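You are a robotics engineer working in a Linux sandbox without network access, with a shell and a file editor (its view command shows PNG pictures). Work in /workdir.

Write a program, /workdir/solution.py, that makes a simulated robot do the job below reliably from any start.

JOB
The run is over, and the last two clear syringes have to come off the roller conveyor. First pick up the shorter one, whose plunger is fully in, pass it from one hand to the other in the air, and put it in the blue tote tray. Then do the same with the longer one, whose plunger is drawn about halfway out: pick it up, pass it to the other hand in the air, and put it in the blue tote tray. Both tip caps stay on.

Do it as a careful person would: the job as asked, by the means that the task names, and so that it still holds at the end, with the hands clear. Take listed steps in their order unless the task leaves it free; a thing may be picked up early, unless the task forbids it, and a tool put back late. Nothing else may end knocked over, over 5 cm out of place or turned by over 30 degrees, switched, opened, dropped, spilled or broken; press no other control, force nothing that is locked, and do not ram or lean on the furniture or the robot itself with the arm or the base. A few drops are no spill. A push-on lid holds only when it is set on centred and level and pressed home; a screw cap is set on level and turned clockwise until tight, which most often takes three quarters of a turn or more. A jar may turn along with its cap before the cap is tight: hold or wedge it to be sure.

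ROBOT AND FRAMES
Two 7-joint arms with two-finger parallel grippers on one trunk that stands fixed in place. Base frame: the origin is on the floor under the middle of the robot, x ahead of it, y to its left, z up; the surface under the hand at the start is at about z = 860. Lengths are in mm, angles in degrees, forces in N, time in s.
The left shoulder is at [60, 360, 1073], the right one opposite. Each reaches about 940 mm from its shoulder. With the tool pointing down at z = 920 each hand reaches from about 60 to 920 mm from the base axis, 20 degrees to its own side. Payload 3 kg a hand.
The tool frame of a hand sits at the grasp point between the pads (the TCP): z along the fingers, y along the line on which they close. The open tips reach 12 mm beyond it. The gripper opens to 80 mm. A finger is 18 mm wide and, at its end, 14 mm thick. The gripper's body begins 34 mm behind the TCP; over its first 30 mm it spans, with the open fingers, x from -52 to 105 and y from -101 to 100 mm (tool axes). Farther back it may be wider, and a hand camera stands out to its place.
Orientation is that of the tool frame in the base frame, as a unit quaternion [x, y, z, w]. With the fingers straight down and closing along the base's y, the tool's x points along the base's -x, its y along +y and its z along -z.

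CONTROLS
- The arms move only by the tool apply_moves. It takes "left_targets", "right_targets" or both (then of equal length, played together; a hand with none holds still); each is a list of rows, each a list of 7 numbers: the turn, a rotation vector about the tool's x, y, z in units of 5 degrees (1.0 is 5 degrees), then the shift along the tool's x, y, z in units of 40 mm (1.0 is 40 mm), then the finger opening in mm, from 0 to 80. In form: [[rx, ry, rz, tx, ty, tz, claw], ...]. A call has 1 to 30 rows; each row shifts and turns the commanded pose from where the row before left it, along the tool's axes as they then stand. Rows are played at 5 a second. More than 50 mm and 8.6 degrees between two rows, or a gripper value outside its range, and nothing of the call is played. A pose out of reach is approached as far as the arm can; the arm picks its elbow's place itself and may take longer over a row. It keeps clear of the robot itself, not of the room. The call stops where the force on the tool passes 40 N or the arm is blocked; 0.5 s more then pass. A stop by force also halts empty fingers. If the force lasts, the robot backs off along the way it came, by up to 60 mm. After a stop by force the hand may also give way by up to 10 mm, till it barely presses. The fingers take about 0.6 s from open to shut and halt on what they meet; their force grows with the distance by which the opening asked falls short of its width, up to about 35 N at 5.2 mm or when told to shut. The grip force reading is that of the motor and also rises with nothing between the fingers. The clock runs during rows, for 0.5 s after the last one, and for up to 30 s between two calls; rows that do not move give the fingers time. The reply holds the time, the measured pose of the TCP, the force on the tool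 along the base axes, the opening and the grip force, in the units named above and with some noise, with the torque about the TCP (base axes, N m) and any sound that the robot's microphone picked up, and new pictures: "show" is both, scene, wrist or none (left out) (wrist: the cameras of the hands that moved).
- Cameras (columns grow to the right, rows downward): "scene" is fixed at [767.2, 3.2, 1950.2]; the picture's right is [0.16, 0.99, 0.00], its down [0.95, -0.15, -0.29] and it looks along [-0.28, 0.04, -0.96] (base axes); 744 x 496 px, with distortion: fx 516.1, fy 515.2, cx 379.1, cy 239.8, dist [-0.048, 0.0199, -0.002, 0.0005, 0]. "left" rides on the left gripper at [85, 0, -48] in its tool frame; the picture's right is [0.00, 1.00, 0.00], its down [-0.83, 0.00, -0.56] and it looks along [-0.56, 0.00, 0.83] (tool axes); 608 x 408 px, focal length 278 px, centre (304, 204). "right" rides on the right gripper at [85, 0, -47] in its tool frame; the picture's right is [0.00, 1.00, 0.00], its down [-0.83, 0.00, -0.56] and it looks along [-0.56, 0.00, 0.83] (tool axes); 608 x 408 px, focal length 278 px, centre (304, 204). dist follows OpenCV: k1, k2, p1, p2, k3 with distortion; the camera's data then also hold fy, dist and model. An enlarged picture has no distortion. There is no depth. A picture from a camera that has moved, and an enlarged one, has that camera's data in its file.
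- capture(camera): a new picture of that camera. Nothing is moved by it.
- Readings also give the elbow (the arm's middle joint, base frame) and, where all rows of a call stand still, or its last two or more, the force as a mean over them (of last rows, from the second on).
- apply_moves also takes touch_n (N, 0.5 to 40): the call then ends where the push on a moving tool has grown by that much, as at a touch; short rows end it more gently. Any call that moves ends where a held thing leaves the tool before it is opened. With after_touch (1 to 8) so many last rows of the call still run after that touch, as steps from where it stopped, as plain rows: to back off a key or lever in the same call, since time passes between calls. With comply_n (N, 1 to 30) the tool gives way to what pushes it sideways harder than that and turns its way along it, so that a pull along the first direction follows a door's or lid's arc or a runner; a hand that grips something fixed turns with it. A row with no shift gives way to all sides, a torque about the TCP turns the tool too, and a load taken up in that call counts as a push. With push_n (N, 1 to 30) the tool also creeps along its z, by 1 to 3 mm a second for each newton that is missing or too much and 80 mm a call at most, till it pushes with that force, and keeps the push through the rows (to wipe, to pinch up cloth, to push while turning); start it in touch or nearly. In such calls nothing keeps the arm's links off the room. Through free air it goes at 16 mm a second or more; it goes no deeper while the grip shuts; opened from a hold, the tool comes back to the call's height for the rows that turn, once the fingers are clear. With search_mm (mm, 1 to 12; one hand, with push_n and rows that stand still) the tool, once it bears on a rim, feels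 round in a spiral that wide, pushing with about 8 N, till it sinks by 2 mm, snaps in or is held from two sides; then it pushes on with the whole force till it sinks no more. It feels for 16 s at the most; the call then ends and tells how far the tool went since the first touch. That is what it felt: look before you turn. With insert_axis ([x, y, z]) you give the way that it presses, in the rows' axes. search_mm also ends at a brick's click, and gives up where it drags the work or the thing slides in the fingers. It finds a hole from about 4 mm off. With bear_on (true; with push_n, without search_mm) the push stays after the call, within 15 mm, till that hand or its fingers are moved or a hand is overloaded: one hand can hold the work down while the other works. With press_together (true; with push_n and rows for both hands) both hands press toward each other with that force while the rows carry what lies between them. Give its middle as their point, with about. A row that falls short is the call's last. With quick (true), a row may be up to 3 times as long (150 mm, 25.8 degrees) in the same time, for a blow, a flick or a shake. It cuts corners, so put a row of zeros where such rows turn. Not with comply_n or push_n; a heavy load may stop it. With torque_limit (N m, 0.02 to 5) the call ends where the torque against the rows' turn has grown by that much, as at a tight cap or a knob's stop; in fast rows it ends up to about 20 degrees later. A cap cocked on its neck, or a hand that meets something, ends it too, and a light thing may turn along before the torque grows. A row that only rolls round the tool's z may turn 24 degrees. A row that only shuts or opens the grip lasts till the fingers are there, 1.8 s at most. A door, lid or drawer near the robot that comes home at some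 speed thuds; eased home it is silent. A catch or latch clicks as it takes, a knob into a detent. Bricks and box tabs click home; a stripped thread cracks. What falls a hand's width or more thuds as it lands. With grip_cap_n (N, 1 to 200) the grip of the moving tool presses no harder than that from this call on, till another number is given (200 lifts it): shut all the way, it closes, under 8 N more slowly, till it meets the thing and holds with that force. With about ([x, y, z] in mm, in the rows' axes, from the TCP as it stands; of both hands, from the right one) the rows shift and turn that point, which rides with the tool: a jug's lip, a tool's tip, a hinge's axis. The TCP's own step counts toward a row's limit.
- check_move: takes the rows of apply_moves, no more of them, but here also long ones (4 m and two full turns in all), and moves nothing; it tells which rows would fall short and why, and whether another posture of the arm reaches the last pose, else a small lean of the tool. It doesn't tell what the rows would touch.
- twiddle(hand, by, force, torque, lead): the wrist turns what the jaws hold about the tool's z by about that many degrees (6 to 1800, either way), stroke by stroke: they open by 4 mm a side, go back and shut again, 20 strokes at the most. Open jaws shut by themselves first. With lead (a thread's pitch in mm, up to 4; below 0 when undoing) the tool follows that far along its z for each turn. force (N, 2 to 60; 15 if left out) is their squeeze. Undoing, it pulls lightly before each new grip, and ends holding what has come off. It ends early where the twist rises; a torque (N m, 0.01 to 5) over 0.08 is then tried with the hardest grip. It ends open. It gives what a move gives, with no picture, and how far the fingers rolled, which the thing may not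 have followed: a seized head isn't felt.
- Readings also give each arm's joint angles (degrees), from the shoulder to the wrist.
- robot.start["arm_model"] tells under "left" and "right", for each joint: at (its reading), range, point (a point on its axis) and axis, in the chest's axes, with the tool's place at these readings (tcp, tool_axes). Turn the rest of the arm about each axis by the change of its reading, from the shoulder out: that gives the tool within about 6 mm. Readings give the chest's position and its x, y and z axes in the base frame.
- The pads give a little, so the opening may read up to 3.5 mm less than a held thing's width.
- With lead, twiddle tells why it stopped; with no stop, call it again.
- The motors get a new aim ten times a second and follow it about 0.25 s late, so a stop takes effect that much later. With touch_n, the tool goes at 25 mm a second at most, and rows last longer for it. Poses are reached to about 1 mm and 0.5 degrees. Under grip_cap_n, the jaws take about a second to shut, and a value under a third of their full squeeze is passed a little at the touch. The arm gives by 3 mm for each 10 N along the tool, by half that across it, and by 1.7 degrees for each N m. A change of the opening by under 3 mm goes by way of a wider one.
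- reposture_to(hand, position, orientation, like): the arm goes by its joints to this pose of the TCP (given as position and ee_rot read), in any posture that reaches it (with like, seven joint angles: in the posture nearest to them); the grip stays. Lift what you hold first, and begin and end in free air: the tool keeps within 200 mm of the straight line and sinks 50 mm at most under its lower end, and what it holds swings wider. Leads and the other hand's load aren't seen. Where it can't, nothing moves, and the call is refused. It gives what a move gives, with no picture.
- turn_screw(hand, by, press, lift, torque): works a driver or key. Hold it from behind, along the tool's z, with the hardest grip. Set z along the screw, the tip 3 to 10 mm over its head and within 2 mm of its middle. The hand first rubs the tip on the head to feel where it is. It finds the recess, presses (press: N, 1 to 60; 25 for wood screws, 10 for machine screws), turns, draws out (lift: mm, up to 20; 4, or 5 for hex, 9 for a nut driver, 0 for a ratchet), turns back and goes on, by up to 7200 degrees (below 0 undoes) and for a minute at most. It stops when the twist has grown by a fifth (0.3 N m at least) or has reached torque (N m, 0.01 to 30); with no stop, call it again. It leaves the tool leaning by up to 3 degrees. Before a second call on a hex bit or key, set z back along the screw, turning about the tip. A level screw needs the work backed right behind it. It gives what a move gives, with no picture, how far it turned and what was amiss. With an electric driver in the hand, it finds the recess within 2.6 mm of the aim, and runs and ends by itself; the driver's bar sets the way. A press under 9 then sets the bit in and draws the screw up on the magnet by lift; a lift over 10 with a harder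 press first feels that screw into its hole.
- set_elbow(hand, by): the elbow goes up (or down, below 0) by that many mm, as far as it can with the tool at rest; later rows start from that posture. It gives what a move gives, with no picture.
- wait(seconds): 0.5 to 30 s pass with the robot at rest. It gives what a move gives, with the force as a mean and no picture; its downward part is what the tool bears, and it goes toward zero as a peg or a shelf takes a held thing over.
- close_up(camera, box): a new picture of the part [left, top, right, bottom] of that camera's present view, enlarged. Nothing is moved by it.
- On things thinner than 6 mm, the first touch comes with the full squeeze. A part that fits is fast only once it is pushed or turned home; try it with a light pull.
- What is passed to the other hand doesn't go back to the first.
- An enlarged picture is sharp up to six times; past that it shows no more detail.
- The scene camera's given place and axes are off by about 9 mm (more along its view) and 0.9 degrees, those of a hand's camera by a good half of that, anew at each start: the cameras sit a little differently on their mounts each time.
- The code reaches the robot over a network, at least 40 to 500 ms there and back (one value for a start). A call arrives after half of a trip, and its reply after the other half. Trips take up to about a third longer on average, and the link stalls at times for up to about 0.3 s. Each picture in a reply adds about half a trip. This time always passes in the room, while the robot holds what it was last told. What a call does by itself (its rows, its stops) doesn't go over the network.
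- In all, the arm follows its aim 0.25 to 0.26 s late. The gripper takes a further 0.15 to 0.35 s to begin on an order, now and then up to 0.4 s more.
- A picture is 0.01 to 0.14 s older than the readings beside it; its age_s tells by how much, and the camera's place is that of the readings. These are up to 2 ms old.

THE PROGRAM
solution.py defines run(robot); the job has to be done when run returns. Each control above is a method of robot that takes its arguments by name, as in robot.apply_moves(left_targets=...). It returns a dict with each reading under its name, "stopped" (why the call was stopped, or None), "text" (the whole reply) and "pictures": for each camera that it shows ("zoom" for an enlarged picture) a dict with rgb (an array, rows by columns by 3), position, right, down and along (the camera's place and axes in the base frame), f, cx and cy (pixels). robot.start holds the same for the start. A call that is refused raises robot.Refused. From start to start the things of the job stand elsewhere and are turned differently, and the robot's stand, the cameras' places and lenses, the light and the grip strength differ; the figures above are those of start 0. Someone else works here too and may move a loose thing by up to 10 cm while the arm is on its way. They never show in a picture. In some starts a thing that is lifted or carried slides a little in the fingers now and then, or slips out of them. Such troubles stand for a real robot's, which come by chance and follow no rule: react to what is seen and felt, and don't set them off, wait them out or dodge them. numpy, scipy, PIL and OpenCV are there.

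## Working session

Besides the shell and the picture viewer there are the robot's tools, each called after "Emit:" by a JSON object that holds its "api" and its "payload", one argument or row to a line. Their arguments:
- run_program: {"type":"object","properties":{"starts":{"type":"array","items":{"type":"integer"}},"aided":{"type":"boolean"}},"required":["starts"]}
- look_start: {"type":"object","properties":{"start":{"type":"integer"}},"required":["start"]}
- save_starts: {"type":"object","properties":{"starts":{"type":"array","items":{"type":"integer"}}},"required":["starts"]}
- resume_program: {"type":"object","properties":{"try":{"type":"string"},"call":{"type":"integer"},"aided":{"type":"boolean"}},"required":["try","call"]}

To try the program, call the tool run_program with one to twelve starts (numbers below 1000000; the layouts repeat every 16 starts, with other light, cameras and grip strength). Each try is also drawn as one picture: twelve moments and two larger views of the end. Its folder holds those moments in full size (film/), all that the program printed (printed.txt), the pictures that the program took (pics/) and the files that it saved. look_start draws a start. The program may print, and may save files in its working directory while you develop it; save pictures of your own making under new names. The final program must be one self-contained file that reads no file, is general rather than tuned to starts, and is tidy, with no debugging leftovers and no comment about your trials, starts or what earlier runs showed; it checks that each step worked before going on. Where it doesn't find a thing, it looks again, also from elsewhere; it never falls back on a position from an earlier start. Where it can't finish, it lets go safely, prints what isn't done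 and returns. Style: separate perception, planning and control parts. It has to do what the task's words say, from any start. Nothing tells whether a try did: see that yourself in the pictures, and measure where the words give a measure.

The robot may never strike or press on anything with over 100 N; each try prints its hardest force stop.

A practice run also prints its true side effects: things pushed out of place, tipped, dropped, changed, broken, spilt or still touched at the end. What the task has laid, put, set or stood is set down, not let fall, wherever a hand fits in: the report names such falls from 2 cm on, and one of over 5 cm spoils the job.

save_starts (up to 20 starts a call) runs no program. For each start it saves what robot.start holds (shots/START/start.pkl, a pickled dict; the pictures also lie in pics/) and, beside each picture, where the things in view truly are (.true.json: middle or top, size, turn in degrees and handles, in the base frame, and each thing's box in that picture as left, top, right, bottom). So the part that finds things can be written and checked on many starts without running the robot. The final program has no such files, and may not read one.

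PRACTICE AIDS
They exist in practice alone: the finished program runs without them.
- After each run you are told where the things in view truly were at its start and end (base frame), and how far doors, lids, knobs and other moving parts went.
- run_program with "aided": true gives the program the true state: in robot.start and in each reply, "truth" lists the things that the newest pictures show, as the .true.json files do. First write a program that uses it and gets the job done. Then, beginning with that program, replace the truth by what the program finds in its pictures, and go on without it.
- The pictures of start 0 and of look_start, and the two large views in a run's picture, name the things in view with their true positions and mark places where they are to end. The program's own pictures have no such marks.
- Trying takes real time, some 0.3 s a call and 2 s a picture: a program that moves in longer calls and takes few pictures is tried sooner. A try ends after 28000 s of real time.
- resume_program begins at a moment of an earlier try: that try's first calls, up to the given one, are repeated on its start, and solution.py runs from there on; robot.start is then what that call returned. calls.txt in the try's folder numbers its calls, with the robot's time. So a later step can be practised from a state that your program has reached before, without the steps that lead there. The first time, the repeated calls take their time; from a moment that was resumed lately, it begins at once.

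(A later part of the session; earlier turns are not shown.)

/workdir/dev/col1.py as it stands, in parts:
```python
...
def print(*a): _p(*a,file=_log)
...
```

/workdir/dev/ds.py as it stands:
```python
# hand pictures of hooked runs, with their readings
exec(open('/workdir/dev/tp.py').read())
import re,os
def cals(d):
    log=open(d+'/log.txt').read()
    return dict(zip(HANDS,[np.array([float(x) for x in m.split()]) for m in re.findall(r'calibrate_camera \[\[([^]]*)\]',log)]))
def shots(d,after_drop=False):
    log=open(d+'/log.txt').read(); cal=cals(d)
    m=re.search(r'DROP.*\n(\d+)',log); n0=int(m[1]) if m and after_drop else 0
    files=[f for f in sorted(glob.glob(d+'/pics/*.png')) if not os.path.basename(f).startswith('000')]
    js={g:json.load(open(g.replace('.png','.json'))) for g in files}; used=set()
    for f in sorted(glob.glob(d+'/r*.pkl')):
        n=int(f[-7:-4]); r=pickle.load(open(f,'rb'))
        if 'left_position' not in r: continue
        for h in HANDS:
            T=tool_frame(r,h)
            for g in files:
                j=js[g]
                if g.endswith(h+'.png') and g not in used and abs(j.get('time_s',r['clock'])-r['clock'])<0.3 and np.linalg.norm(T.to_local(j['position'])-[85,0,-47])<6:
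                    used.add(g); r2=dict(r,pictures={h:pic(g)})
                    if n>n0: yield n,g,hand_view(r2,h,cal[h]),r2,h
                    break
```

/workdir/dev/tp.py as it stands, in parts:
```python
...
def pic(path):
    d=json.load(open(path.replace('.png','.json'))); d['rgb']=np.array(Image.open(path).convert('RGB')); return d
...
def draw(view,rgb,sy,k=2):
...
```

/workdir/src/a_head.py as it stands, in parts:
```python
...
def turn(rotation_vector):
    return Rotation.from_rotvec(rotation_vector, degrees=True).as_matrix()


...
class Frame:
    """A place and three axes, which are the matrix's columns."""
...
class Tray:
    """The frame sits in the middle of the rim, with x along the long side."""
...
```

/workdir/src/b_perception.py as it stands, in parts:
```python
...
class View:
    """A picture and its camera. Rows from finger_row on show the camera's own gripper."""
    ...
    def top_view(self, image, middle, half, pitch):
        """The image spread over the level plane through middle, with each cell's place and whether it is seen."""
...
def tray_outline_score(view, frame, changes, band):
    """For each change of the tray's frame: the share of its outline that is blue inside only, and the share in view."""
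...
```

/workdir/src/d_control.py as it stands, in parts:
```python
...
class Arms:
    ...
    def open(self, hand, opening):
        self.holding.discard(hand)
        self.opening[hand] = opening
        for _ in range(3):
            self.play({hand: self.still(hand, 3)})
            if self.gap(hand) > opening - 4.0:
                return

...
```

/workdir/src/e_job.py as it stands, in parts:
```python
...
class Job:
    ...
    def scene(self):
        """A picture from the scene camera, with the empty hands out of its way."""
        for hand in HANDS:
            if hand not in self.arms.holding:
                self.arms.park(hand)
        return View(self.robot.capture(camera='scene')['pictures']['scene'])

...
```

Emit:
{"api": "run_program", "payload": {
  "starts": [2,4,6,7,10,11,13],
  "aided": true
}}

```text
start 2: the program ran to its end; ended at 277 s after 115 calls; force stops 0; side effects: none; picture: runs/021_start2/film.png
truly, at the start (base frame, mm): syringe middle [699.0, -387.0, 890.0], turned 45.0 degrees; blue tote tray middle [496.0, 27.0, 882.0], turned -162.0 degrees; syringe middle [588.0, -500.0, 890.0], turned -135.0 degrees; tip cap middle [653.0, -340.0, 891.0], turned 45.0 degrees; syringe plunger middle [714.0, -402.0, 890.0], slid to -0.0 (shut 0.0, open 66.0); tip cap middle [541.0, -453.0, 890.0], turned -135.0 degrees; roller chain middle [571.0, -505.0, 879.0], slid to -0.0 (shut -4.0, open 36.0); syringe plunger middle [628.0, -540.0, 890.0], slid to 35.0 (shut 0.0, open 66.0); conveyor emergency stop middle [751.0, 126.0, 951.0], slid to 0.0 (shut 0.0, open 8.0); kitchen scale middle [675.0, 279.0, 869.0], turned 135.0 degrees; batch card middle [728.0, -49.0, 860.0], turned 139.0 degrees; kitchen scale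 tare button middle [697.0, 379.0, 879.0], slid to -0.0 (shut 0.0, open 2.0); line main switch middle [816.0, 191.0, 932.0], turned to 90.0 degrees (shut 0.0, open 90.0); speed dial middle [808.0, 87.0, 933.0], turned to 50.0 degrees (shut 0.0, open 100.0); counter zero button middle [857.0, 158.0, 929.0], slid to -0.0 (shut 0.0, open 4.0); syringe tray middle [940.0, -438.0, 870.0], turned 132.0 degrees
truly, at the end (base frame, mm): syringe middle [474.0, 14.0, 875.0], turned 25.0 degrees; blue tote tray middle [498.0, 27.0, 882.0], turned -162.0 degrees; syringe middle [523.0, 48.0, 875.0], turned 19.0 degrees; roller chain middle [571.0, -505.0, 879.0], slid to -0.0 (shut -4.0, open 36.0); kitchen scale tare button middle [697.0, 379.0, 879.0], slid to -0.0 (shut 0.0, open 2.0)
truly, parts that move: syringe plunger slides from 0 (shut) to 66 (open) mm: -0 at the start, -0 to 35 on the way, 0 at the end; roller chain slides from -4 (shut) to 36 (open) mm: -0 at the start, -0 to -0 on the way, -0 at the end; conveyor emergency stop slides from 0 (shut) to 8 (open) mm: 0 at the start, 0 to 0 on the way, 0 at the end; kitchen scale tare button slides from 0 (shut) to 2 (open) mm: -0 at the start, -0 to -0 on the way, -0 at the end; line main switch turns from 0 (shut) to 90 (open) degrees: 90 at the start, 90 to 90 on the way, 90 at the end; speed dial turns from 0 (shut) to 100 (open) degrees: 50 at the start, 50 to 50 on the way, 50 at the end; counter zero button slides from 0 (shut) to 4 (open) mm: -0 at the start, -0 to -0 on the way, -0 at the end; conveyor start button slides from 0 (shut) to 4 (open) mm: -0 at the start, -0 to -0 on the way, -0 at the end
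The shorter syringe: it was no longer where it had been seen; trying again.
The shorter syringe: it slipped out of the right hand; trying again.
The shorter syringe is in the tray, with its cap on.
The longer syringe is in the tray, with its cap on.

start 4: the program ran to its end; ended at 357 s after 120 calls; force stops 0; side effects: none; picture: runs/021_start4/film.png
truly, at the start (base frame, mm): syringe middle [699.0, -316.0, 890.0], turned 45.0 degrees; blue tote tray middle [354.0, 233.0, 882.0], turned -24.0 degrees; syringe middle [588.0, -429.0, 890.0], turned -135.0 degrees; batch card middle [574.0, 175.0, 860.0], turned 139.0 degrees; conveyor emergency stop middle [751.0, 197.0, 951.0], slid to 0.0 (shut 0.0, open 8.0); kitchen scale tare button middle [697.0, 450.0, 879.0], slid to -0.0 (shut 0.0, open 2.0); speed dial middle [808.0, 158.0, 933.0], turned to 50.0 degrees (shut 0.0, open 100.0); tip cap middle [653.0, -269.0, 891.0], turned 45.0 degrees
truly, at the end (base frame, mm): syringe middle [383.0, 229.0, 875.0], turned 158.0 degrees; blue tote tray middle [356.0, 233.0, 882.0], turned -24.0 degrees; syringe middle [327.0, 241.0, 875.0], turned 155.0 degrees; roller chain middle [571.0, -434.0, 879.0], slid to -0.0 (shut -4.0, open 36.0); syringe plunger middle [350.0, 292.0, 878.0], slid to 35.0 (shut 0.0, open 66.0); syringe plunger middle [392.0, 249.0, 876.0], slid to -0.0 (shut 0.0, open 66.0); kitchen scale tare button middle [697.0, 450.0, 879.0], slid to -0.0 (shut 0.0, open 2.0); kitchen scale middle [675.0, 350.0, 869.0], turned 135.0 degrees
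truly, parts that move: conveyor emergency stop slides from 0 (shut) to 8 (open) mm: 0 at the start, 0 to 0 on the way, 0 at the end; kitchen scale tare button slides from 0 (shut) to 2 (open) mm: -0 at the start, -0 to -0 on the way, -0 at the end; speed dial turns from 0 (shut) to 100 (open) degrees: 50 at the start, 50 to 50 on the way, 50 at the end; roller chain slides from -4 (shut) to 36 (open) mm: -0 at the start, -0 to -0 on the way, -0 at the end; syringe plunger slides from 0 (shut) to 66 (open) mm: 35 at the start, -0 to 35 on the way, -0 at the end; conveyor start button slides from 0 (shut) to 4 (open) mm: -0 at the start, -0 to -0 on the way, -0 at the end; line main switch turns from 0 (shut) to 90 (open) degrees: 90 at the start, 90 to 90 on the way, 90 at the end; counter zero button slides from 0 (shut) to 4 (open) mm: -0 at the start, -0 to -0 on the way, -0 at the end
The shorter syringe: it was no longer where it had been seen; trying again.
The shorter syringe: it slipped out of the right hand; trying again.
The shorter syringe is in the tray, with its cap on.
The longer syringe is in the tray, with its cap on.

start 6: the program ran to its end; ended at 386 s after 123 calls; force stops 0; side effects: none; picture: runs/021_start6/film.png
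truly, at the start (base frame, mm): syringe middle [321.0, -668.0, 890.0], turned 0.0 degrees; blue tote tray middle [443.0, -262.0, 883.0], turned -119.0 degrees; syringe middle [163.0, -669.0, 890.0], turned -180.0 degrees; tip cap middle [321.0, -602.0, 891.0], turned 0.0 degrees; syringe plunger middle [321.0, -689.0, 890.0], slid to -0.0 (shut 0.0, open 66.0); tip cap middle [162.0, -603.0, 890.0], turned -180.0 degrees; batch card middle [580.0, -263.0, 860.0], turned 94.0 degrees; conveyor emergency stop middle [720.0, -342.0, 951.0], slid to 0.0 (shut 0.0, open 8.0); speed dial middle [733.0, -410.0, 933.0], turned to 50.0 degrees (shut 0.0, open 100.0); roller chain middle [147.0, -660.0, 879.0], slid to -0.0 (shut -4.0, open 36.0)
truly, at the end (base frame, mm): syringe middle [437.0, -290.0, 875.0], turned -118.0 degrees; blue tote tray middle [443.0, -262.0, 883.0], turned -120.0 degrees; syringe middle [397.0, -513.0, 880.0], turned -171.0 degrees; syringe plunger middle [411.0, -565.0, 892.0], slid to 35.0 (shut 0.0, open 66.0); tip cap middle [380.0, -450.0, 866.0], turned -171.0 degrees; syringe plunger middle [455.0, -300.0, 876.0], slid to -0.0 (shut 0.0, open 66.0); tip cap middle [380.0, -257.0, 872.0], turned -118.0 degrees; conveyor emergency stop middle [720.0, -342.0, 951.0], slid to 0.0 (shut 0.0, open 8.0); speed dial middle [733.0, -410.0, 933.0], turned to 50.0 degrees (shut 0.0, open 100.0); roller chain middle [147.0, -660.0, 879.0], slid to 0.0 (shut -4.0, open 36.0); batch card middle [580.0, -263.0, 860.0], turned 94.0 degrees
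truly, parts that move: syringe plunger slides from 0 (shut) to 66 (open) mm: -0 at the start, -0 to 35 on the way, -0 at the end; conveyor emergency stop slides from 0 (shut) to 8 (open) mm: 0 at the start, 0 to 0 on the way, 0 at the end; speed dial turns from 0 (shut) to 100 (open) degrees: 50 at the start, 50 to 50 on the way, 50 at the end; roller chain slides from -4 (shut) to 36 (open) mm: -0 at the start, -0 to -0 on the way, 0 at the end; syringe box lid turns from 0 (shut) to 125 (open) degrees: 110.2 at the start, 110.2 to 110.2 on the way, 110.2 at the end; conveyor start button slides from 0 (shut) to 4 (open) mm: -0 at the start, -0 to -0 on the way, -0 at the end; conveyor stop button slides from 0 (shut) to 4 (open) mm: -0 at the start, -0 to -0 on the way, -0 at the end; jog button slides from 0 (shut) to 4 (open) mm: -0 at the start, -0 to -0 on the way, -0 at the end
The shorter syringe: it was no longer where it had been seen; trying again.
The longer syringe: it slipped out of the right hand; trying again.
Stopped: it was not found within reach.
The shorter syringe is in the tray, with its cap on.
Not done: the longer syringe has not been passed over and put in the tray.

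start 7: the program ran to its end; ended at 322 s after 117 calls; force stops 0; side effects: none; picture: runs/021_start7/film.png
truly, at the start (base frame, mm): syringe middle [664.0, -281.0, 890.0], turned 45.0 degrees; blue tote tray middle [529.0, 78.0, 883.0], turned 39.0 degrees; syringe middle [553.0, -394.0, 890.0], turned -135.0 degrees; conveyor emergency stop middle [716.0, 232.0, 951.0], slid to 0.0 (shut 0.0, open 8.0); kitchen scale middle [640.0, 385.0, 869.0], turned 135.0 degrees; kitchen scale tare button middle [662.0, 485.0, 879.0], slid to -0.0 (shut 0.0, open 2.0); line main switch middle [781.0, 297.0, 932.0], turned to 90.0 degrees (shut 0.0, open 90.0); tip cap middle [617.0, -234.0, 891.0], turned 45.0 degrees; batch card middle [576.0, 174.0, 860.0], turned 139.0 degrees; speed dial middle [773.0, 193.0, 933.0], turned to 50.0 degrees (shut 0.0, open 100.0); counter zero button middle [822.0, 264.0, 929.0], slid to -0.0 (shut 0.0, open 4.0); tip cap middle [506.0, -347.0, 890.0], turned -135.0 degrees; syringe plunger middle [679.0, -296.0, 890.0], slid to -0.0 (shut 0.0, open 66.0); jog button middle [851.0, 235.0, 929.0], slid to -0.0 (shut 0.0, open 4.0); roller chain middle [535.0, -399.0, 879.0], slid to -0.0 (shut -4.0, open 36.0); conveyor stop button middle [881.0, 205.0, 929.0], slid to -0.0 (shut 0.0, open 4.0)
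truly, at the end (base frame, mm): syringe middle [518.0, 53.0, 875.0], turned -138.0 degrees; blue tote tray middle [528.0, 77.0, 883.0], turned 39.0 degrees; syringe middle [557.0, 109.0, 875.0], turned -137.0 degrees; roller chain middle [535.0, -399.0, 879.0], slid to -0.0 (shut -4.0, open 36.0); kitchen scale middle [640.0, 385.0, 869.0], turned 135.0 degrees
truly, parts that move: conveyor emergency stop slides from 0 (shut) to 8 (open) mm: 0 at the start, 0 to 0 on the way, 0 at the end; kitchen scale tare button slides from 0 (shut) to 2 (open) mm: -0 at the start, -0 to -0 on the way, -0 at the end; line main switch turns from 0 (shut) to 90 (open) degrees: 90 at the start, 90 to 90 on the way, 90 at the end; speed dial turns from 0 (shut) to 100 (open) degrees: 50 at the start, 50 to 50 on the way, 50 at the end; counter zero button slides from 0 (shut) to 4 (open) mm: -0 at the start, -0 to -0 on the way, -0 at the end; syringe plunger slides from 0 (shut) to 66 (open) mm: -0 at the start, -0 to 35 on the way, 0 at the end; jog button slides from 0 (shut) to 4 (open) mm: -0 at the start, -0 to -0 on the way, -0 at the end; roller chain slides from -4 (shut) to 36 (open) mm: -0 at the start, -0 to -0 on the way, -0 at the end
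The shorter syringe: it was no longer where it had been seen; trying again.
The longer syringe: it slipped out of the right hand; trying again.
The shorter syringe is in the tray, with its cap on.
The longer syringe is in the tray, with its cap on.

start 10: the program ran to its end; ended at 391 s after 164 calls; force stops 0; side effects: none; picture: runs/021_start10/film.png
truly, at the start (base frame, mm): syringe middle [699.0, -316.0, 890.0], turned 45.0 degrees; blue tote tray middle [419.0, 202.0, 882.0], turned -42.0 degrees; syringe middle [588.0, -429.0, 890.0], turned -135.0 degrees; batch card middle [714.0, 35.0, 860.0], turned 139.0 degrees; conveyor emergency stop middle [751.0, 197.0, 951.0], slid to 0.0 (shut 0.0, open 8.0); kitchen scale tare button middle [697.0, 450.0, 879.0], slid to -0.0 (shut 0.0, open 2.0); speed dial middle [808.0, 158.0, 933.0], turned to 50.0 degrees (shut 0.0, open 100.0); kitchen scale middle [675.0, 350.0, 869.0], turned 135.0 degrees; tip cap middle [653.0, -269.0, 891.0], turned 45.0 degrees; line main switch middle [816.0, 262.0, 932.0], turned to 90.0 degrees (shut 0.0, open 90.0)
truly, at the end (base frame, mm): syringe middle [448.0, 191.0, 875.0], turned -41.0 degrees; blue tote tray middle [420.0, 201.0, 882.0], turned -42.0 degrees; syringe middle [391.0, 214.0, 875.0], turned -44.0 degrees; roller chain middle [571.0, -434.0, 879.0], slid to -0.0 (shut -4.0, open 36.0); syringe plunger middle [428.0, 256.0, 877.0], slid to 35.0 (shut 0.0, open 66.0); kitchen scale tare button middle [697.0, 450.0, 879.0], slid to -0.0 (shut 0.0, open 2.0); syringe plunger middle [462.0, 207.0, 876.0], slid to 0.0 (shut 0.0, open 66.0); kitchen scale middle [675.0, 350.0, 869.0], turned 135.0 degrees
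truly, parts that move: conveyor emergency stop slides from 0 (shut) to 8 (open) mm: 0 at the start, 0 to 0 on the way, 0 at the end; kitchen scale tare button slides from 0 (shut) to 2 (open) mm: -0 at the start, -0 to -0 on the way, -0 at the end; speed dial turns from 0 (shut) to 100 (open) degrees: 50 at the start, 50 to 50 on the way, 50 at the end; line main switch turns from 0 (shut) to 90 (open) degrees: 90 at the start, 90 to 90 on the way, 90 at the end; roller chain slides from -4 (shut) to 36 (open) mm: -0 at the start, -0 to -0 on the way, -0 at the end; syringe plunger slides from 0 (shut) to 66 (open) mm: 35 at the start, -0 to 35 on the way, 0 at the end; syringe box lid turns from 0 (shut) to 125 (open) degrees: 110.2 at the start, 110.2 to 110.2 on the way, 110.2 at the end; conveyor start button slides from 0 (shut) to 4 (open) mm: -0 at the start, -0 to -0 on the way, -0 at the end
The shorter syringe: it was no longer where it had been seen; trying again.
The longer syringe: it slipped out of the right hand; trying again.
The longer syringe: it slipped out of the right hand; trying again.
Stopped: no free place on the floor of the tray was reached.
The shorter syringe is in the tray, with its cap on.
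Not done: the longer syringe has not been passed over and put in the tray.

start 11: the program ran to its end; ended at 402 s after 120 calls; force stops 0; side effects: syringe on the floor; syringe/cap on the floor; picture: runs/021_start11/film.png
truly, at the start (base frame, mm): syringe middle [735.0, -281.0, 890.0], turned 45.0 degrees; blue tote tray middle [388.0, 214.0, 882.0], turned 26.0 degrees; syringe middle [623.0, -394.0, 890.0], turned -135.0 degrees; batch card middle [652.0, 168.0, 860.0], turned 139.0 degrees; conveyor emergency stop middle [786.0, 232.0, 951.0], slid to 0.0 (shut 0.0, open 8.0); tip cap middle [688.0, -234.0, 891.0], turned 45.0 degrees; kitchen scale tare button middle [733.0, 485.0, 879.0], slid to -0.0 (shut 0.0, open 2.0)
truly, at the end (base frame, mm): syringe middle [370.0, 198.0, 875.0], turned -153.0 degrees; blue tote tray middle [388.0, 214.0, 882.0], turned 26.0 degrees; syringe middle [605.0, -148.0, 11.0], turned 2.0 degrees; roller chain middle [606.0, -399.0, 879.0], slid to -0.0 (shut -4.0, open 36.0); tip cap middle [340.0, 257.0, 872.0], turned -153.0 degrees; syringe plunger middle [379.0, 179.0, 876.0], slid to 0.0 (shut 0.0, open 66.0)
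truly, parts that move: conveyor emergency stop slides from 0 (shut) to 8 (open) mm: 0 at the start, 0 to 0 on the way, 0 at the end; kitchen scale tare button slides from 0 (shut) to 2 (open) mm: -0 at the start, -0 to -0 on the way, -0 at the end; roller chain slides from -4 (shut) to 36 (open) mm: -0 at the start, -0 to -0 on the way, -0 at the end; syringe plunger slides from 0 (shut) to 66 (open) mm: 35 at the start, -0 to 35 on the way, 0 at the end; syringe box lid turns from 0 (shut) to 125 (open) degrees: 110.2 at the start, 110.2 to 110.2 on the way, 110.2 at the end; speed dial turns from 0 (shut) to 100 (open) degrees: 50 at the start, 50 to 50 on the way, 50 at the end; conveyor start button slides from 0 (shut) to 4 (open) mm: -0 at the start, -0 to -0 on the way, -0 at the end; line main switch turns from 0 (shut) to 90 (open) degrees: 90 at the start, 90 to 90 on the way, 90 at the end
The shorter syringe: it was no longer where it had been seen; trying again.
The longer syringe: it slipped out of the right hand; trying again.
Stopped: it was not found within reach.
The shorter syringe is in the tray, with its cap on.
Not done: the longer syringe has not been passed over and put in the tray.

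start 13: the program ran to its end; ended at 129 s after 51 calls; force stops 0; side effects: none; picture: runs/021_start13/film.png
truly, at the start (base frame, mm): syringe middle [699.0, -316.0, 890.0], turned 45.0 degrees; blue tote tray middle [610.0, -56.0, 883.0], turned 128.0 degrees; syringe middle [588.0, -429.0, 890.0], turned -135.0 degrees; conveyor emergency stop middle [751.0, 197.0, 951.0], slid to 0.0 (shut 0.0, open 8.0); tip cap middle [541.0, -383.0, 890.0], turned -135.0 degrees; kitchen scale middle [675.0, 350.0, 869.0], turned 135.0 degrees; speed dial middle [808.0, 158.0, 933.0], turned to 50.0 degrees (shut 0.0, open 100.0); tip cap middle [653.0, -269.0, 891.0], turned 45.0 degrees; batch card middle [713.0, 83.0, 860.0], turned 139.0 degrees; roller chain middle [571.0, -434.0, 879.0], slid to -0.0 (shut -4.0, open 36.0); line main switch middle [816.0, 262.0, 932.0], turned to 90.0 degrees (shut 0.0, open 90.0); syringe plunger middle [628.0, -469.0, 890.0], slid to 35.0 (shut 0.0, open 66.0); counter zero button middle [857.0, 229.0, 929.0], slid to -0.0 (shut 0.0, open 4.0); syringe plunger middle [714.0, -331.0, 890.0], slid to -0.0 (shut 0.0, open 66.0); kitchen scale tare button middle [697.0, 450.0, 879.0], slid to -0.0 (shut 0.0, open 2.0); jog button middle [887.0, 199.0, 929.0], slid to -0.0 (shut 0.0, open 4.0)
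truly, at the end (base frame, mm): syringe middle [559.0, -32.0, 875.0], turned 96.0 degrees; blue tote tray middle [610.0, -56.0, 883.0], turned 128.0 degrees; syringe middle [588.0, -429.0, 890.0], turned -135.0 degrees; tip cap middle [541.0, -382.0, 890.0], turned -135.0 degrees; roller chain middle [571.0, -434.0, 879.0], slid to -0.0 (shut -4.0, open 36.0); syringe plunger middle [628.0, -469.0, 890.0], slid to 35.0 (shut 0.0, open 66.0); kitchen scale tare button middle [697.0, 450.0, 879.0], slid to -0.0 (shut 0.0, open 2.0); kitchen scale middle [675.0, 350.0, 869.0], turned 135.0 degrees
truly, parts that move: conveyor emergency stop slides from 0 (shut) to 8 (open) mm: 0 at the start, 0 to 0 on the way, 0 at the end; speed dial turns from 0 (shut) to 100 (open) degrees: 50 at the start, 50 to 50 on the way, 50 at the end; roller chain slides from -4 (shut) to 36 (open) mm: -0 at the start, -0 to -0 on the way, -0 at the end; line main switch turns from 0 (shut) to 90 (open) degrees: 90 at the start, 90 to 90 on the way, 90 at the end; syringe plunger slides from 0 (shut) to 66 (open) mm: 35 at the start, -0 to 35 on the way, 35 at the end; counter zero button slides from 0 (shut) to 4 (open) mm: -0 at the start, -0 to -0 on the way, -0 at the end; kitchen scale tare button slides from 0 (shut) to 2 (open) mm: -0 at the start, -0 to -0 on the way, -0 at the end; jog button slides from 0 (shut) to 4 (open) mm: -0 at the start, -0 to -0 on the way, -0 at the end
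The shorter syringe: it was no longer where it had been seen; trying again.
The shorter syringe: it slipped out of the right hand; trying again.
Stopped: there is no room for the fingers beside it.
Not done: the shorter syringe has not been passed over and put in the tray.
Not done: the longer syringe has not been passed over and put in the tray.
```

```bash
cd /workdir; sed -n '/DROP/,$p' runs/021_start10/log.txt | sed 's/ J\[.*E\[[^]]*\]//' | grep -av "truth tray\|truth at \[44" | cut -c1-150 | head -120
```

```text
DROP ('pick_up', 2, -1, 0.8)
83 apply r n8 t204.9 p[ 616.4 -435.3  985.3] g0.3 F[ 0.5 -0.4 -0.4]  STOP stopped in row 1: the held thing left the tool 
!! pick_up it slipped out of the right hand
84 apply r n3 t206.4 p[ 616.4 -435.3  985.3] g33.8 F[ 0.2 -0.2  0. ]   
## locate longer [right left] [ 616.4 -435.3  985.3]
85 apply r n4 t208.0 p[ 616.2 -434.8 1080.7] g33.8 F[-0.4  1.4  0.7]   
86 repos r n0 t210.1 p[ 399.7 -500.1 1189.5] g33.8 F[-0.2  0.  -0.3] {'hand': 'right'}  
87 capture {'camera': 'scene'}
   = find_syringes [<[440.4 192.1 886.2] yaw48 p0 d0 q0.76> <[ 561.6 -470.9  875.2] yaw-47 p0 d31 q0.72>]
88 apply r n8 t219.6 p[ 554.4 -461.8 1011.7] g33.8 F[ 0.5 -0.3  0.1]   
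89 repos r n0 t220.8 p[ 554.8 -462.4 1011.4] g33.8 F[ 0.3 -0.1 -0.5] {'hand': 'right'}  
90 apply r n1 t221.6 p[ 554.3 -461.5 1011.6] g33.8 F[0.3 0.9 1.1] {'show': 'wrist'}  
   truth at [573.0, -459.0, 891.0] -134.0 87
   = find_syringes [<[ 575.7 -460.8  884.5] yaw-46 p0 d34 q0.72>]
   = refit_lying <[ 574.9 -460.3  886.9] yaw-46 p-1 d34 q0.74>
   = free_stations [22.00 -12.00 40.00 -28.00]
## pick_up right <[ 574.9 -460.3  886.9] yaw-46 p-1 d34 q0.74> 22.00
91 apply r n4 t228.4 p[ 590.  -478.3  956.9] g33.8 F[-0.1  0.2  0.6]   
92 apply r n7 t230.4 p[ 591.1 -474.1  922.1] g33.8 F[-0.2  0.4  0.1] {'touch_n': 4.0}  
93 apply r n1 t231.1 p[ 591.1 -474.1  922.2] g33.8 F[-0.5  0.2 -0.3] {'show': 'wrist'}  
   truth in [23.5 -2.3 31.2] -134.0 87
   = refit_lying <[ 573.7 -460.   889.6] yaw-46 p-4 d32 q0.79>
94 apply r n1 t232.2 p[ 588.8 -475.8  916.7] g33.8 F[0. 0. 0.]   
95 apply r n30 t236.4 p[ 588.5 -475.9  902. ] g33.8 F[0.4 0.7 0.4] {'touch_n': 2.0} STOP stopped in row 18 (right hand): the force on the tool changed
96 apply r n3 t239.1 p[ 588.5 -475.2  902.2] g17.8 F[1.6 0.3 1.4] {'grip_cap_n': 4.0}  
97 apply r n4 t240.5 p[ 589.  -476.   914.5] g17.0 F[-0.5  0.4 -0.5]   
98 apply r n3 t242.2 p[ 599.1 -464.1  915.2] g16.9 F[-0.6  0.3  0.3]   
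99 apply r n10 t243.7 p[ 599.8 -463.5  912.5] g17.2 F[ 0.  -0.1 -0.1] {'touch_n': 8.0} STOP stopped in row 5 (right hand): the force on the tool chang
100 apply r n3 t244.9 p[ 599.8 -463.5  912.4] g16.7 F[-0.6 -1.1 -0.1] {'grip_cap_n': 200.0}  
101 apply r n8 t247.0 p[ 599.3 -464.7  984.6] g16.7 F[-0.3  0.4  0.1]   
102 apply r n1 t247.8 p[ 599.2 -464.7  984.3] g16.7 F[ 0.1 -0.4 -0.3] {'show': 'wrist'}  
   truth in [23.2  0.  13.4] -135.0 89
   = refit_held <F[21.7 -0.4 12. ] ax[-57.2   0.2  -3.7]>
103 apply r n12 t251.0 p[ 792.2 -246.7  986.8] g16.2 F[ 0.3  0.1 -0.7]   
104 apply r n24 t253.1 p[ 693.2 -124.6  985.3] g0.1 F[-0.4  1.  -0.1]  STOP stopped in row 8 (right hand): the held thing left the tool; the commanded
105 apply r n3 t254.9 p[ 693.9 -125.3  984.7] g33.7 F[ 0.7 -0.3 -0.3]   
## locate longer [right left] [ 693.2 -124.6  985.3]
106 apply r n4 t256.3 p[ 694.2 -127.  1081.2] g33.7 F[1.  0.6 0.2]   
107 repos r n0 t259.0 p[ 399.9 -500.  1189.8] g33.7 F[ 0.1  0.3 -0.4] {'hand': 'right'}  
108 capture {'camera': 'scene'}
   = find_syringes [<[439.8 189.3 896.2] yaw48 p0 d0 q0.76>]
   = find_changes [<[676.6 -86.5 882. ] yaw148 p0 d0 q0.00> <[676.6 -86.5 882. ] yaw-32 p0 d0 q0.00> <[ 681.6 -322.   882. ] yaw140 p0 d0 q0.00> <[ 68
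109 apply r n23 t271.4 p[ 688.   -94.5 1015.8] g33.7 F[-0.6  0.  -0.6]   
110 repos r n0 t272.6 p[ 688.1  -94.6 1015.8] g33.7 F[-0.1  0.2  0.5] {'hand': 'right'}  
111 apply r n1 t273.4 p[ 688.   -94.3 1015.7] g33.7 F[ 1.  -0.6 -0.1] {'show': 'wrist'}  
   truth at [678.0, -72.0, 877.0] 45.0 100
   = find_strays [<[676.9 -73.1 882. ] yaw-35 p11 d37 q0.83> <[677.4 -95.7 872.2] yaw145 p9 d46 q0.04> <[698.1 -65.4 879.2] yaw-34 p13 d46 q0.03>]
112 apply r n29 t285.3 p[ 666.6  -65.9 1018.8] g33.7 F[-0.4 -0.4  0. ]   
113 repos r n0 t286.7 p[ 666.7  -66.  1019.1] g33.7 F[-0.2 -0.3 -0.4] {'hand': 'right'}  
114 apply r n1 t287.4 p[ 666.5  -65.7 1018.8] g33.7 F[0.2 0.4 0. ] {'show': 'wrist'}  
   truth at [678.0, -72.0, 877.0] 45.0 100
   = find_strays [<[678.9 -73.3 877.5] yaw-34 p6 d33 q0.86> <[695.  -62.8 881.8] yaw147 p16 d9 q0.14> <[672.6 -90.6 881.8] yaw145 p8 d34 q0.12>]
   = free_stations [22.00 -12.00 40.00 -28.00]
## pick_up right <[678.9 -73.3 877.5] yaw-34 p6 d33 q0.86> -12.00
115 apply r n4 t293.6 p[669.3 -67.2 947.2] g33.7 F[0.  0.  0.5]   
116 apply r n8 t295.7 p[668.3 -66.2 911.4] g33.7 F[-0.6  0.  -0.2] {'touch_n': 4.0}  
117 apply r n1 t296.5 p[668.4 -66.3 911.6] g33.7 F[-0.1 -0.4  0.9] {'show': 'wrist'}  
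   truth in [-11.1   0.5  34.6] 45.0 100
   = refit_lying <[678.  -73.2 876.1] yaw-35 p8 d31 q0.77>
118 apply r n2 t298.2 p[668.5 -66.5 901.9] g33.7 F[-0.1 -0.4 -0.4]   
119 apply r n30 t304.8 p[668.7 -66.4 873. ] g33.7 F[ 0.3  0.  -0.4] {'touch_n': 2.0}  
120 apply r n1 t305.9 p[669.2 -66.3 872.5] g33.7 F[-0.4  0.   0.4] {'touch_n': 2.0} STOP stopped in row 1 (right hand): the force on the tool changed 
121 apply r n3 t308.6 p[669.1 -66.4 872.5] g17.7 F[-0.3  0.  -0.2] {'grip_cap_n': 4.0}  
122 apply r n3 t309.8 p[669.1 -66.4 872.5] g17.1 F[ 0.3 -0.3 -0.4] {'grip_cap_n': 200.0}  
123 apply r n12 t312.8 p[667.1 -66.  987.3] g17.1 F[0.1 0.2 0.2]   
124 apply r n1 t313.5 p[667.1 -65.9 986.9] g17.1 F[-0.5 -0.1  0.4] {'show': 'wrist'}  
   truth in [-9.9 -0.5 -4.2] 45.0 99
   = refit_held <F[-11.1  -0.5  -3.7] ax[-56.6  -0.   -8.9]>
125 apply r n15 t317.4 p[432.3 200.6 981.6] g17.1 F[ 0.  -0.3 -0.6]   
126 apply r n1 t318.1 p[432.2 200.7 981.8] g17.1 F[-0.8 -0.6  0.1] {'show': 'wrist'}  
   truth in [-9.8  0.4 -4.2] 79.0 100
   = refit_held <F[-11.1  -0.5  -3.7] ax[-56.6  -0.   -8.9]>
## pass_over right
127 apply r n14 t321.7 p[ 447.7  199.7 1085.1] g17.1 F[-0.3  0.2 -0.1]   
128 apply l n14 t325.1 p[ 501.5  319.3 1084.8] g44.5 F[-0.5  0.1  0.9]   
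129 apply l n4 t326.5 p[ 487.8  231.2 1084.5] g44.5 F[-0.3  0.1 -1.1]   
130 apply l n6 t328.2 p[ 482.1  191.  1085.7] g44.5 F[-0.4 -0.5  0. ]   
131 apply l n3 t329.8 p[ 482.2  191.  1085.2] g17.4 F[-1.2  0.7  0.8] {'grip_cap_n': 200.0}  
132 apply r n3 t331.4 p[ 447.8  199.7 1085.2] g45.1 F[0.2 0.3 0. ]   
133 apply r n8 t333.6 p[ 447.8   60.7 1086.7] g45.1 F[-0.2  0.5 -0.5]   
134 repos r n0 t337.0 p[ 399.5 -500.3 1190.1] g45.1 F[0.4 0.  0. ] {'hand': 'right'}  
## lay_down left
135 apply l n17 t341.0 p[ 350.2  188.8 1080.1] g16.7 F[-0.1  0.7  0.2]   
136 apply l n1 t341.8 p[ 350.4  188.6 1080.2] g16.6 F[-0.6  0.9 -0.1] {'show': 'wrist'}  
   truth in [24.8 -0.1  2.2] -42.0 90
   = find_tray <T[417.6 204.2 905. ] yaw48 q0.65>
   = refit_held <F[24.4 -1.   3.9] ax[-57.3   0.4  -0.4]>
   = refit_lying <[442.1 191.5 886.1] yaw47 p-2 d0 q0.88>
   = slot_pose <F[407.9 235.4 876. ] ax[-38.  -42.9   0. ]>
137 apply l n8 t344.9 p[407.4 235.7 947.6] g16.6 F[-0.4  0.2 -0.5]   
138 apply l n1 t345.7 p[407.3 235.6 947.8] g16.6 F[ 0.4 -0.5  0.4] {'show': 'wrist'}  
   truth in [25.4  0.6  2.8] -42.0 90
   = tray_is_at False
139 apply l n3 t347.0 p[407.7 235.3 984.3] g16.6 F[-0.6  0.2 -0.8]   
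140 apply l n5 t348.6 p[ 348.   193.2 1081.7] g16.6 F[ 0.9  0.5 -0.8]   
141 apply l n1 t349.3 p[ 348.1  193.4 1081.5] g16.6 F[-0.2 -0.3 -0.5] {'show': 'wrist'}  
   truth in [24.5 -0.2  2.5] -42.0 90
   = find_tray <T[418.1 205.6 905. ] yaw48 q0.66>
   = refit_held <F[22.7 -1.   4.9] ax[-57.3   0.5  -1.2]>
   = refit_lying <[442.  192.1 886.6] yaw47 p-2 d0 q0.88>
   = slot_pose <F[407.4 235.6 876. ] ax[-38.2 -42.7   0. ]>
142 apply l n8 t352.6 p[407.3 234.3 944.9] g16.6 F[-0.4 -0.3 -0.6]   
143 apply l n1 t353.3 p[407.1 234.2 945.2] g16.6 F[ 0.1 -0.5  0.3] {'show': 'wrist'}  
   truth in [25.  -0.7  3.3] -42.0 90
   = tray_is_at False
144 apply l n3 t354.6 p[406.3 234.6 986.1] g16.6 F[-0.2  0.4 -0.9]   
145 apply l n5 t356.2 p[ 348.5  194.8 1080.2] g16.6 F[-0.3  0.9  0.1]   
146 apply l n1 t357.1 p[ 348.4  194.5 1080.5] g16.6 F[-0.2  0.6  0.8] {'show': 'wrist'}  
   truth in [24.7 -0.   3.6] -42.0 90
   = find_tray <T[418.1 204.8 905. ] yaw48 q0.65>
   = refit_held <F[23.1 -1.2  5.8] ax[-57.3   0.5  -1.7]>
   = refit_lying <[441.7 191.6 886.8] yaw47 p-2 d0 q0.88>
   = slot_pose <F[407.6 235.  876. ] ax[-38.1 -42.8   0. ]>
147 apply l n8 t360.1 p[408.  236.9 946.3] g16.6 F[ 0.2  0.3 -0.3]   
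148 apply l n1 t360.9 p[407.8 236.7 946.5] g16.6 F[-0.1 -0.1  0.7] {'show': 'wrist'}  
   truth in [25.2  0.1  3.3] -42.0 90
   = tray_is_at False
149 apply l n3 t362.2 p[407.3 236.5 984.6] g16.6 F[-0.4  0.9  0.5]   
150 apply l n5 t363.7 p[ 347.6  192.1 1081.3] g16.6 F[-0.4  0.6  0.2]   
151 apply l n1 t364.5 p[ 347.8  192.2 1081.2] g16.6 F[-0.2 -1.1  0.4] {'show': 'wrist'}  
```

```bash
cd /workdir; sed -n '/DROP/,$p' runs/021_start6/log.txt | grep -a "= \|##\|!!\|capture\|STOP" | cut -c1-300 | head -10; python - <<'EOF'
exec(open('/workdir/dev/ds.py').read())
tiles=[]
for d,k in (('021_start6',[0,1]),('021_start13',[0])):
    S=list(shots('/workdir/runs/'+d,True))
    for i in k:
        n,g,v,r,h=S[i]; print(n,g); tiles.append(r['pictures'][h]['rgb'])
Image.fromarray(np.hstack(tiles)).save('/tmp/m.png')
EOF
```

```text
72 apply r n19 t173.5 p[ 411.7 -496.8  985.5] g0.0 F[ 0.2 -0.1 -0.4] J[-29 -23   8 156   4  46  32] E[  23 -327 1394]  STOP stopped in row 1: the held thing left the tool 
## locate longer [right left] [ 411.7 -496.8  985.5]
76 capture {'camera': 'scene'}
   = find_syringes [<[ 456.8 -302.8  875.5] yaw-29 p0 d1 q0.75>]
   = find_changes [<[ 421.8 -523.5  882. ] yaw161 p0 d0 q0.00> <[ 421.8 -523.5  882. ] yaw-19 p0 d0 q0.00> <[ 593.9 -593.2  882. ] yaw127 p0 d0 q0.00> <[ 593.9 -593.2  882. ] yaw-53 p0 d0 q0.00> <[ 185.1 -690.7  882. ] yaw82 p0 d0 q0.00> <[ 185.1 -690.7  882. ] yaw-98 p0 d0 q0.00>]
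   = find_strays [<[ 459.9 -530.1  885.5] yaw174 p-4 d6 q0.27> <[ 445.9 -546.2  876. ] yaw-3 p-4 d6 q0.22>]
   = find_strays [<[ 445.1 -547.3  880.5] yaw-9 p8 d11 q0.32> <[ 435.5 -528.   882.8] yaw4 p-12 d40 q0.07>]
   = find_strays [<[ 580.7 -614.6  878.2] yaw-73 p14 d33 q0.15> <[ 608.1 -623.1  872.5] yaw107 p4 d35 q0.09> <[ 543.8 -587.5  870.5] yaw107 p-2 d0 q0.03>]
   = find_strays [<[ 633.7 -596.5  876. ] yaw106 p-12 d0 q0.29> <[ 598.1 -623.5  885.2] yaw-67 p-4 d55 q0.26> <[ 588.7 -640.2  888. ] yaw-70 p-14 d0 q0.18> <[ 629.1 -633.   870.8] yaw100 p9 d48 q0.09>]
   = find_strays [<[ 225.8 -669.8  889. ] yaw84 p-6 d23 q0.53> <[ 164.4 -673.8  887.2] yaw89 p-14 d0 q0.49> <[ 195.3 -665.2  878.5] yaw90 p-4 d7 q0.39> <[ 179.8 -665.2  877. ] yaw100 p-2 d53 q0.22>]
78 /workdir/runs/021_start6/pics/102_right.png
80 /workdir/runs/021_start6/pics/105_right.png
48 /workdir/runs/021_start13/pics/063_right.png
```

View /tmp/m.png

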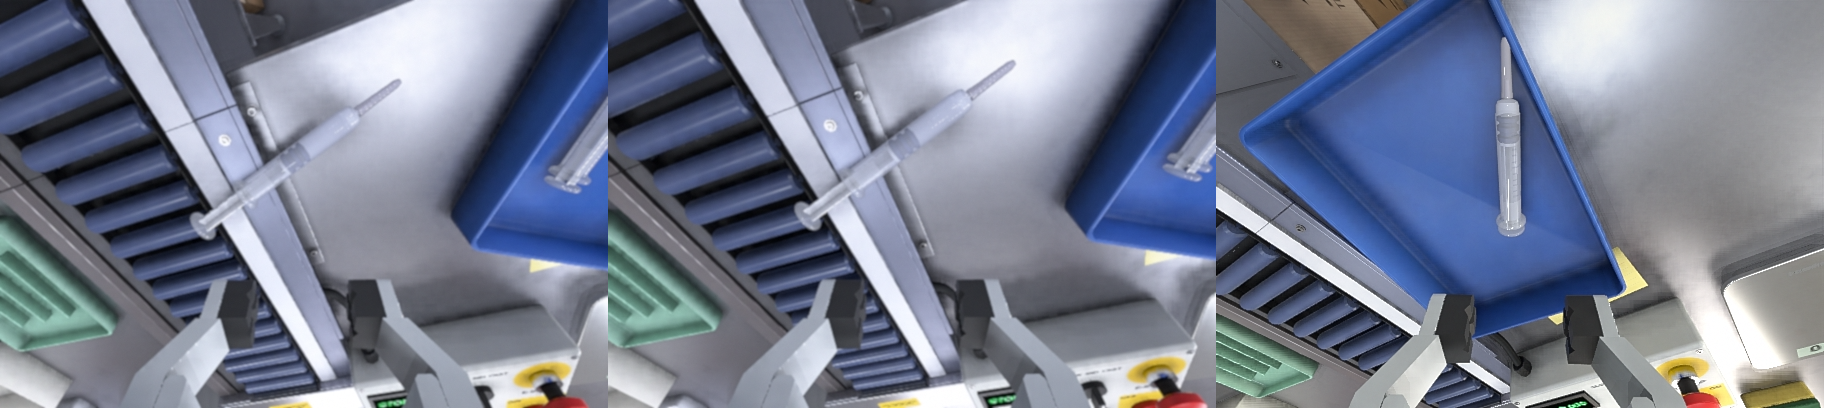

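```bash
cd /workdir; python - <<'EOF'
exec(open('/workdir/dev/ds.py').read())
tiles=[]
for n,g,v,r,h in shots('/workdir/runs/021_start10',True):
    if n in (138,93):
        T=Tray(Frame(np.array([417.6,204.2,905.]),turn([0,0,48])),1.)
        print(tray_outline_score(v,T.frame,np.zeros(6),18.0))
        tiles.append(draw(v,r['pictures'][h]['rgb'],[T] if n==138 else [],1))
        if n==138: tiles.append(np.dstack([v.blueness*255]*3).astype(np.uint8))
S=sorted(glob.glob('/workdir/runs/021_start6/pics/*scene.png')); print(S)
a,b=View(pic(S[1])),View(pic(S[3]))
change=b.colours-a.colours; change=np.abs(cv2.GaussianBlur(change-np.median(change,axis=(0,1)),(0,0),.6)).max(axis=2)
im,_,_=b.top_view(change,np.array([411.7,-496.8,882]),400.,2.)
t=np.zeros((408,1824,3),np.uint8); t[:401,:401]=np.clip(im*600,0,255)[...,None]; t[:401,410:811]=(im>.07)[...,None]*255;t[:401,820:1221]=(im>.12)[...,None]*255
t[:401,1230:1631]=b.top_view(pic(S[3])['rgb'],np.array([411.7,-496.8,882]),400.,2.)[0]
Image.fromarray(np.vstack([np.hstack(tiles),t])).save('/tmp/m.png')
EOF
```

```text
(array([0.], dtype=float32), array([0.]))
(array([0.3], dtype=float32), array([0.6]))
['/workdir/runs/021_start6/pics/000_scene.png', '/workdir/runs/021_start6/pics/005_scene.png', '/workdir/runs/021_start6/pics/021_scene.png', '/workdir/runs/021_start6/pics/100_scene.png']
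```

View /tmp/m.png

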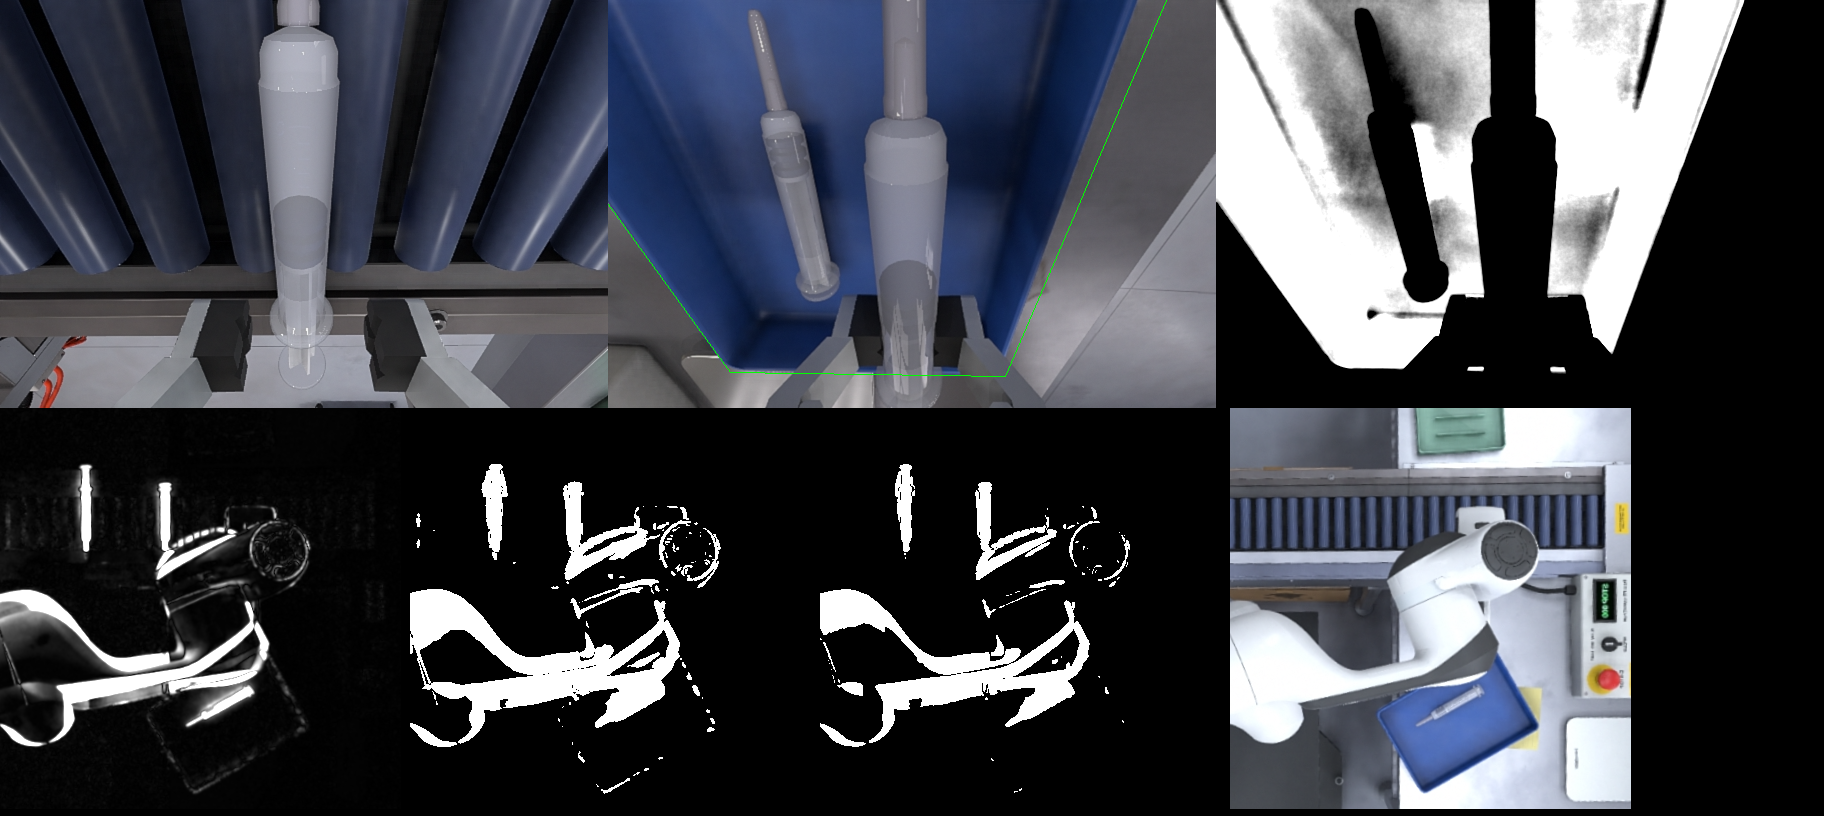

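```bash
cd /workdir; cat > dev/t15.py <<'EOF'
exec(open('/workdir/dev/ds.py').read())
good=[];lat=[];lon=[]
for d in sorted(glob.glob('/workdir/runs/015*')+glob.glob('/workdir/runs/02[01]*')):
    log=open(d+'/log.txt').read().split('\n'); want={}; T=None; n=None
    for l in log:
        if l[:1].isdigit(): n=int(l.split()[0])
        m=re.search(r'find_tray <T\[([^]]*)\] yaw(\S+)',l)
        if m: T=Frame(np.array([float(x) for x in m[1].split()]),turn([0,0,float(m[2])]))
        if 'tray_is_at' in l: want[n]=T
    for n,g,v,r,h in shots(d):
        if n in want:
            def ratio(c): (m,),(s,)=tray_outline_score(v,want[n],np.array(c,float),18.); return m/s
            good.append(ratio([0]*6)); lat+= [ratio([0,y,0,0,0,0]) for y in (-30,30,-70,70)]; lon+=[ratio([x,0,0,0,0,0]) for x in (-50,50)]
for k,x in (('good',good),('lat',lat),('lon',lon)): print(k,len(x),np.percentile(x,[0,5,25,50,75,95,100]).round(2).tolist())
EOF
python dev/t15.py; grep -ah "touch_n': 8" runs/02[01]*/log.txt runs/019*/log.txt | sed 's/ J\[.*E\[[^]]*\]//' | awk '{print $8,$9,$10,$11,$12,$13,$14,$17,$18,$19,$20,$21}' | cut -c1-80 | head -50
```

```text
good 48 [0.43, 0.44, 0.52, 0.68, 0.77, 0.91, 1.02]
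lat 192 [-0.14, -0.09, 0.01, 0.08, 0.14, 0.35, 0.59]
lon 96 [0.29, 0.37, 0.47, 0.53, 0.59, 0.76, 0.79]
-285.7 899.9] g17.7 F[-0.1 0.1 5.4] {'touch_n':     
-398.8 899.8] g18.1 F[0.2 0. 4.8] {'touch_n':     
-356.4 898.3] g18.0 F[ 1. -0.2 4.1]     
-470.8 898.5] g17.9 F[-0.9 0.9 6.3] {'touch_n':     
-286.7 905.6] g17.9 F[-0.5 -0.5 -0.6] {'touch_n': stopped in row 9 (right
-399. 899.1] g17.9 F[-0.6 -0.4 5.5] {'touch_n':     
-356. 899.4] g17.8 F[ 0.1 -1. 4.6]     
-468.4 897.6] g17.9 F[-0.2 0.6 1. ] STOP stopped in row 10
-285.5 898.1] g17.9 F[ 1.7 -0.6 4.5]     
-398.3 898.6] g17.7 F[-1.7 -0.7 3.9] {'touch_n':     
-286.7 906. ] g17.7 F[ 0.1 0. 8.0} STOP stopped in row
-400.3 899.4] g18.0 F[ 0.7 -0.5 0.5] STOP stopped in row 10
-321.8 897.8] g17.9 F[-0.6 -0.9 5.6] {'touch_n':     
-435.7 905.5] g17.7 F[-0.1 -0.1 -0.8] {'touch_n': stopped in row 8 (right
-463.5 912.5] g17.2 F[ 0. -0.1 -0.1] STOP stopped in row 5
-285.2 899.7] g17.5 F[-0.6 0.8 4.2] {'touch_n':     
-399.2 898.8] g17.9 F[0.1 0.2 4.8] {'touch_n':     
-321.3 899.3] g17.7 F[-0.2 -1.6 3.7] {'touch_n':     
-391.2 906.1] g17.7 F[ 0.3 0.4 -0.3] STOP stopped in row 9
-342.8 905. ] g17.9 F[-0.6 0. 0. 8.0} STOP stopped in row
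-505.1 898.1] g17.8 F[-0.5 0.2 5. ]     
-320.5 908.9] g17.6 F[-1.1 1.4 -0.4] {'touch_n': stopped in row 7 (right
-433.4 908.7] g17.7 F[-1.1 1. -0.2] {'touch_n': stopped in row 7 (right
-689.4 909. ] g17.7 F[-1.2 0.5 0. 8.0} STOP stopped in row
-693. 906.7] g17.7 F[-0.3 0.6 -1.6] {'touch_n': stopped in row 7 (right
-284.2 898.6] g17.7 F[-0.9 -0.3 4.3] {'touch_n':     
-397.6 897.6] g17.8 F[-1.7 -0.5 4.1] {'touch_n':     
-285.8 900.3] g17.7 F[ 0.8 -0.2 5.3]     
-356.4 905.6] g17.9 F[ 0.3 -1.7 0.5] STOP stopped in row 8
-392.7 906.1] g18.1 F[ 0.1 -0.6 1. 8.0} STOP stopped in row
-504.5 907. ] g17.6 F[-0.3 1. -0.1] STOP stopped in row 7
-286. 905.7] g17.7 F[-0.2 0.3 0.5] {'touch_n': stopped in row 8 (right
-399.5 898.2] g17.5 F[-0.1 -0.2 0.3] {'touch_n': stopped in row 10 (right
-356.2 899.6] g17.7 F[-0.7 0.3 5.4] {'touch_n':     
-469.8 900. ] g17.9 F[-1. -0.3 5. 8.0}    
-322.2 899.8] g17.9 F[1.1 0.9 5. ]     
-433. 900.4] g17.7 F[ 0.5 -1.2 5.1]     
```

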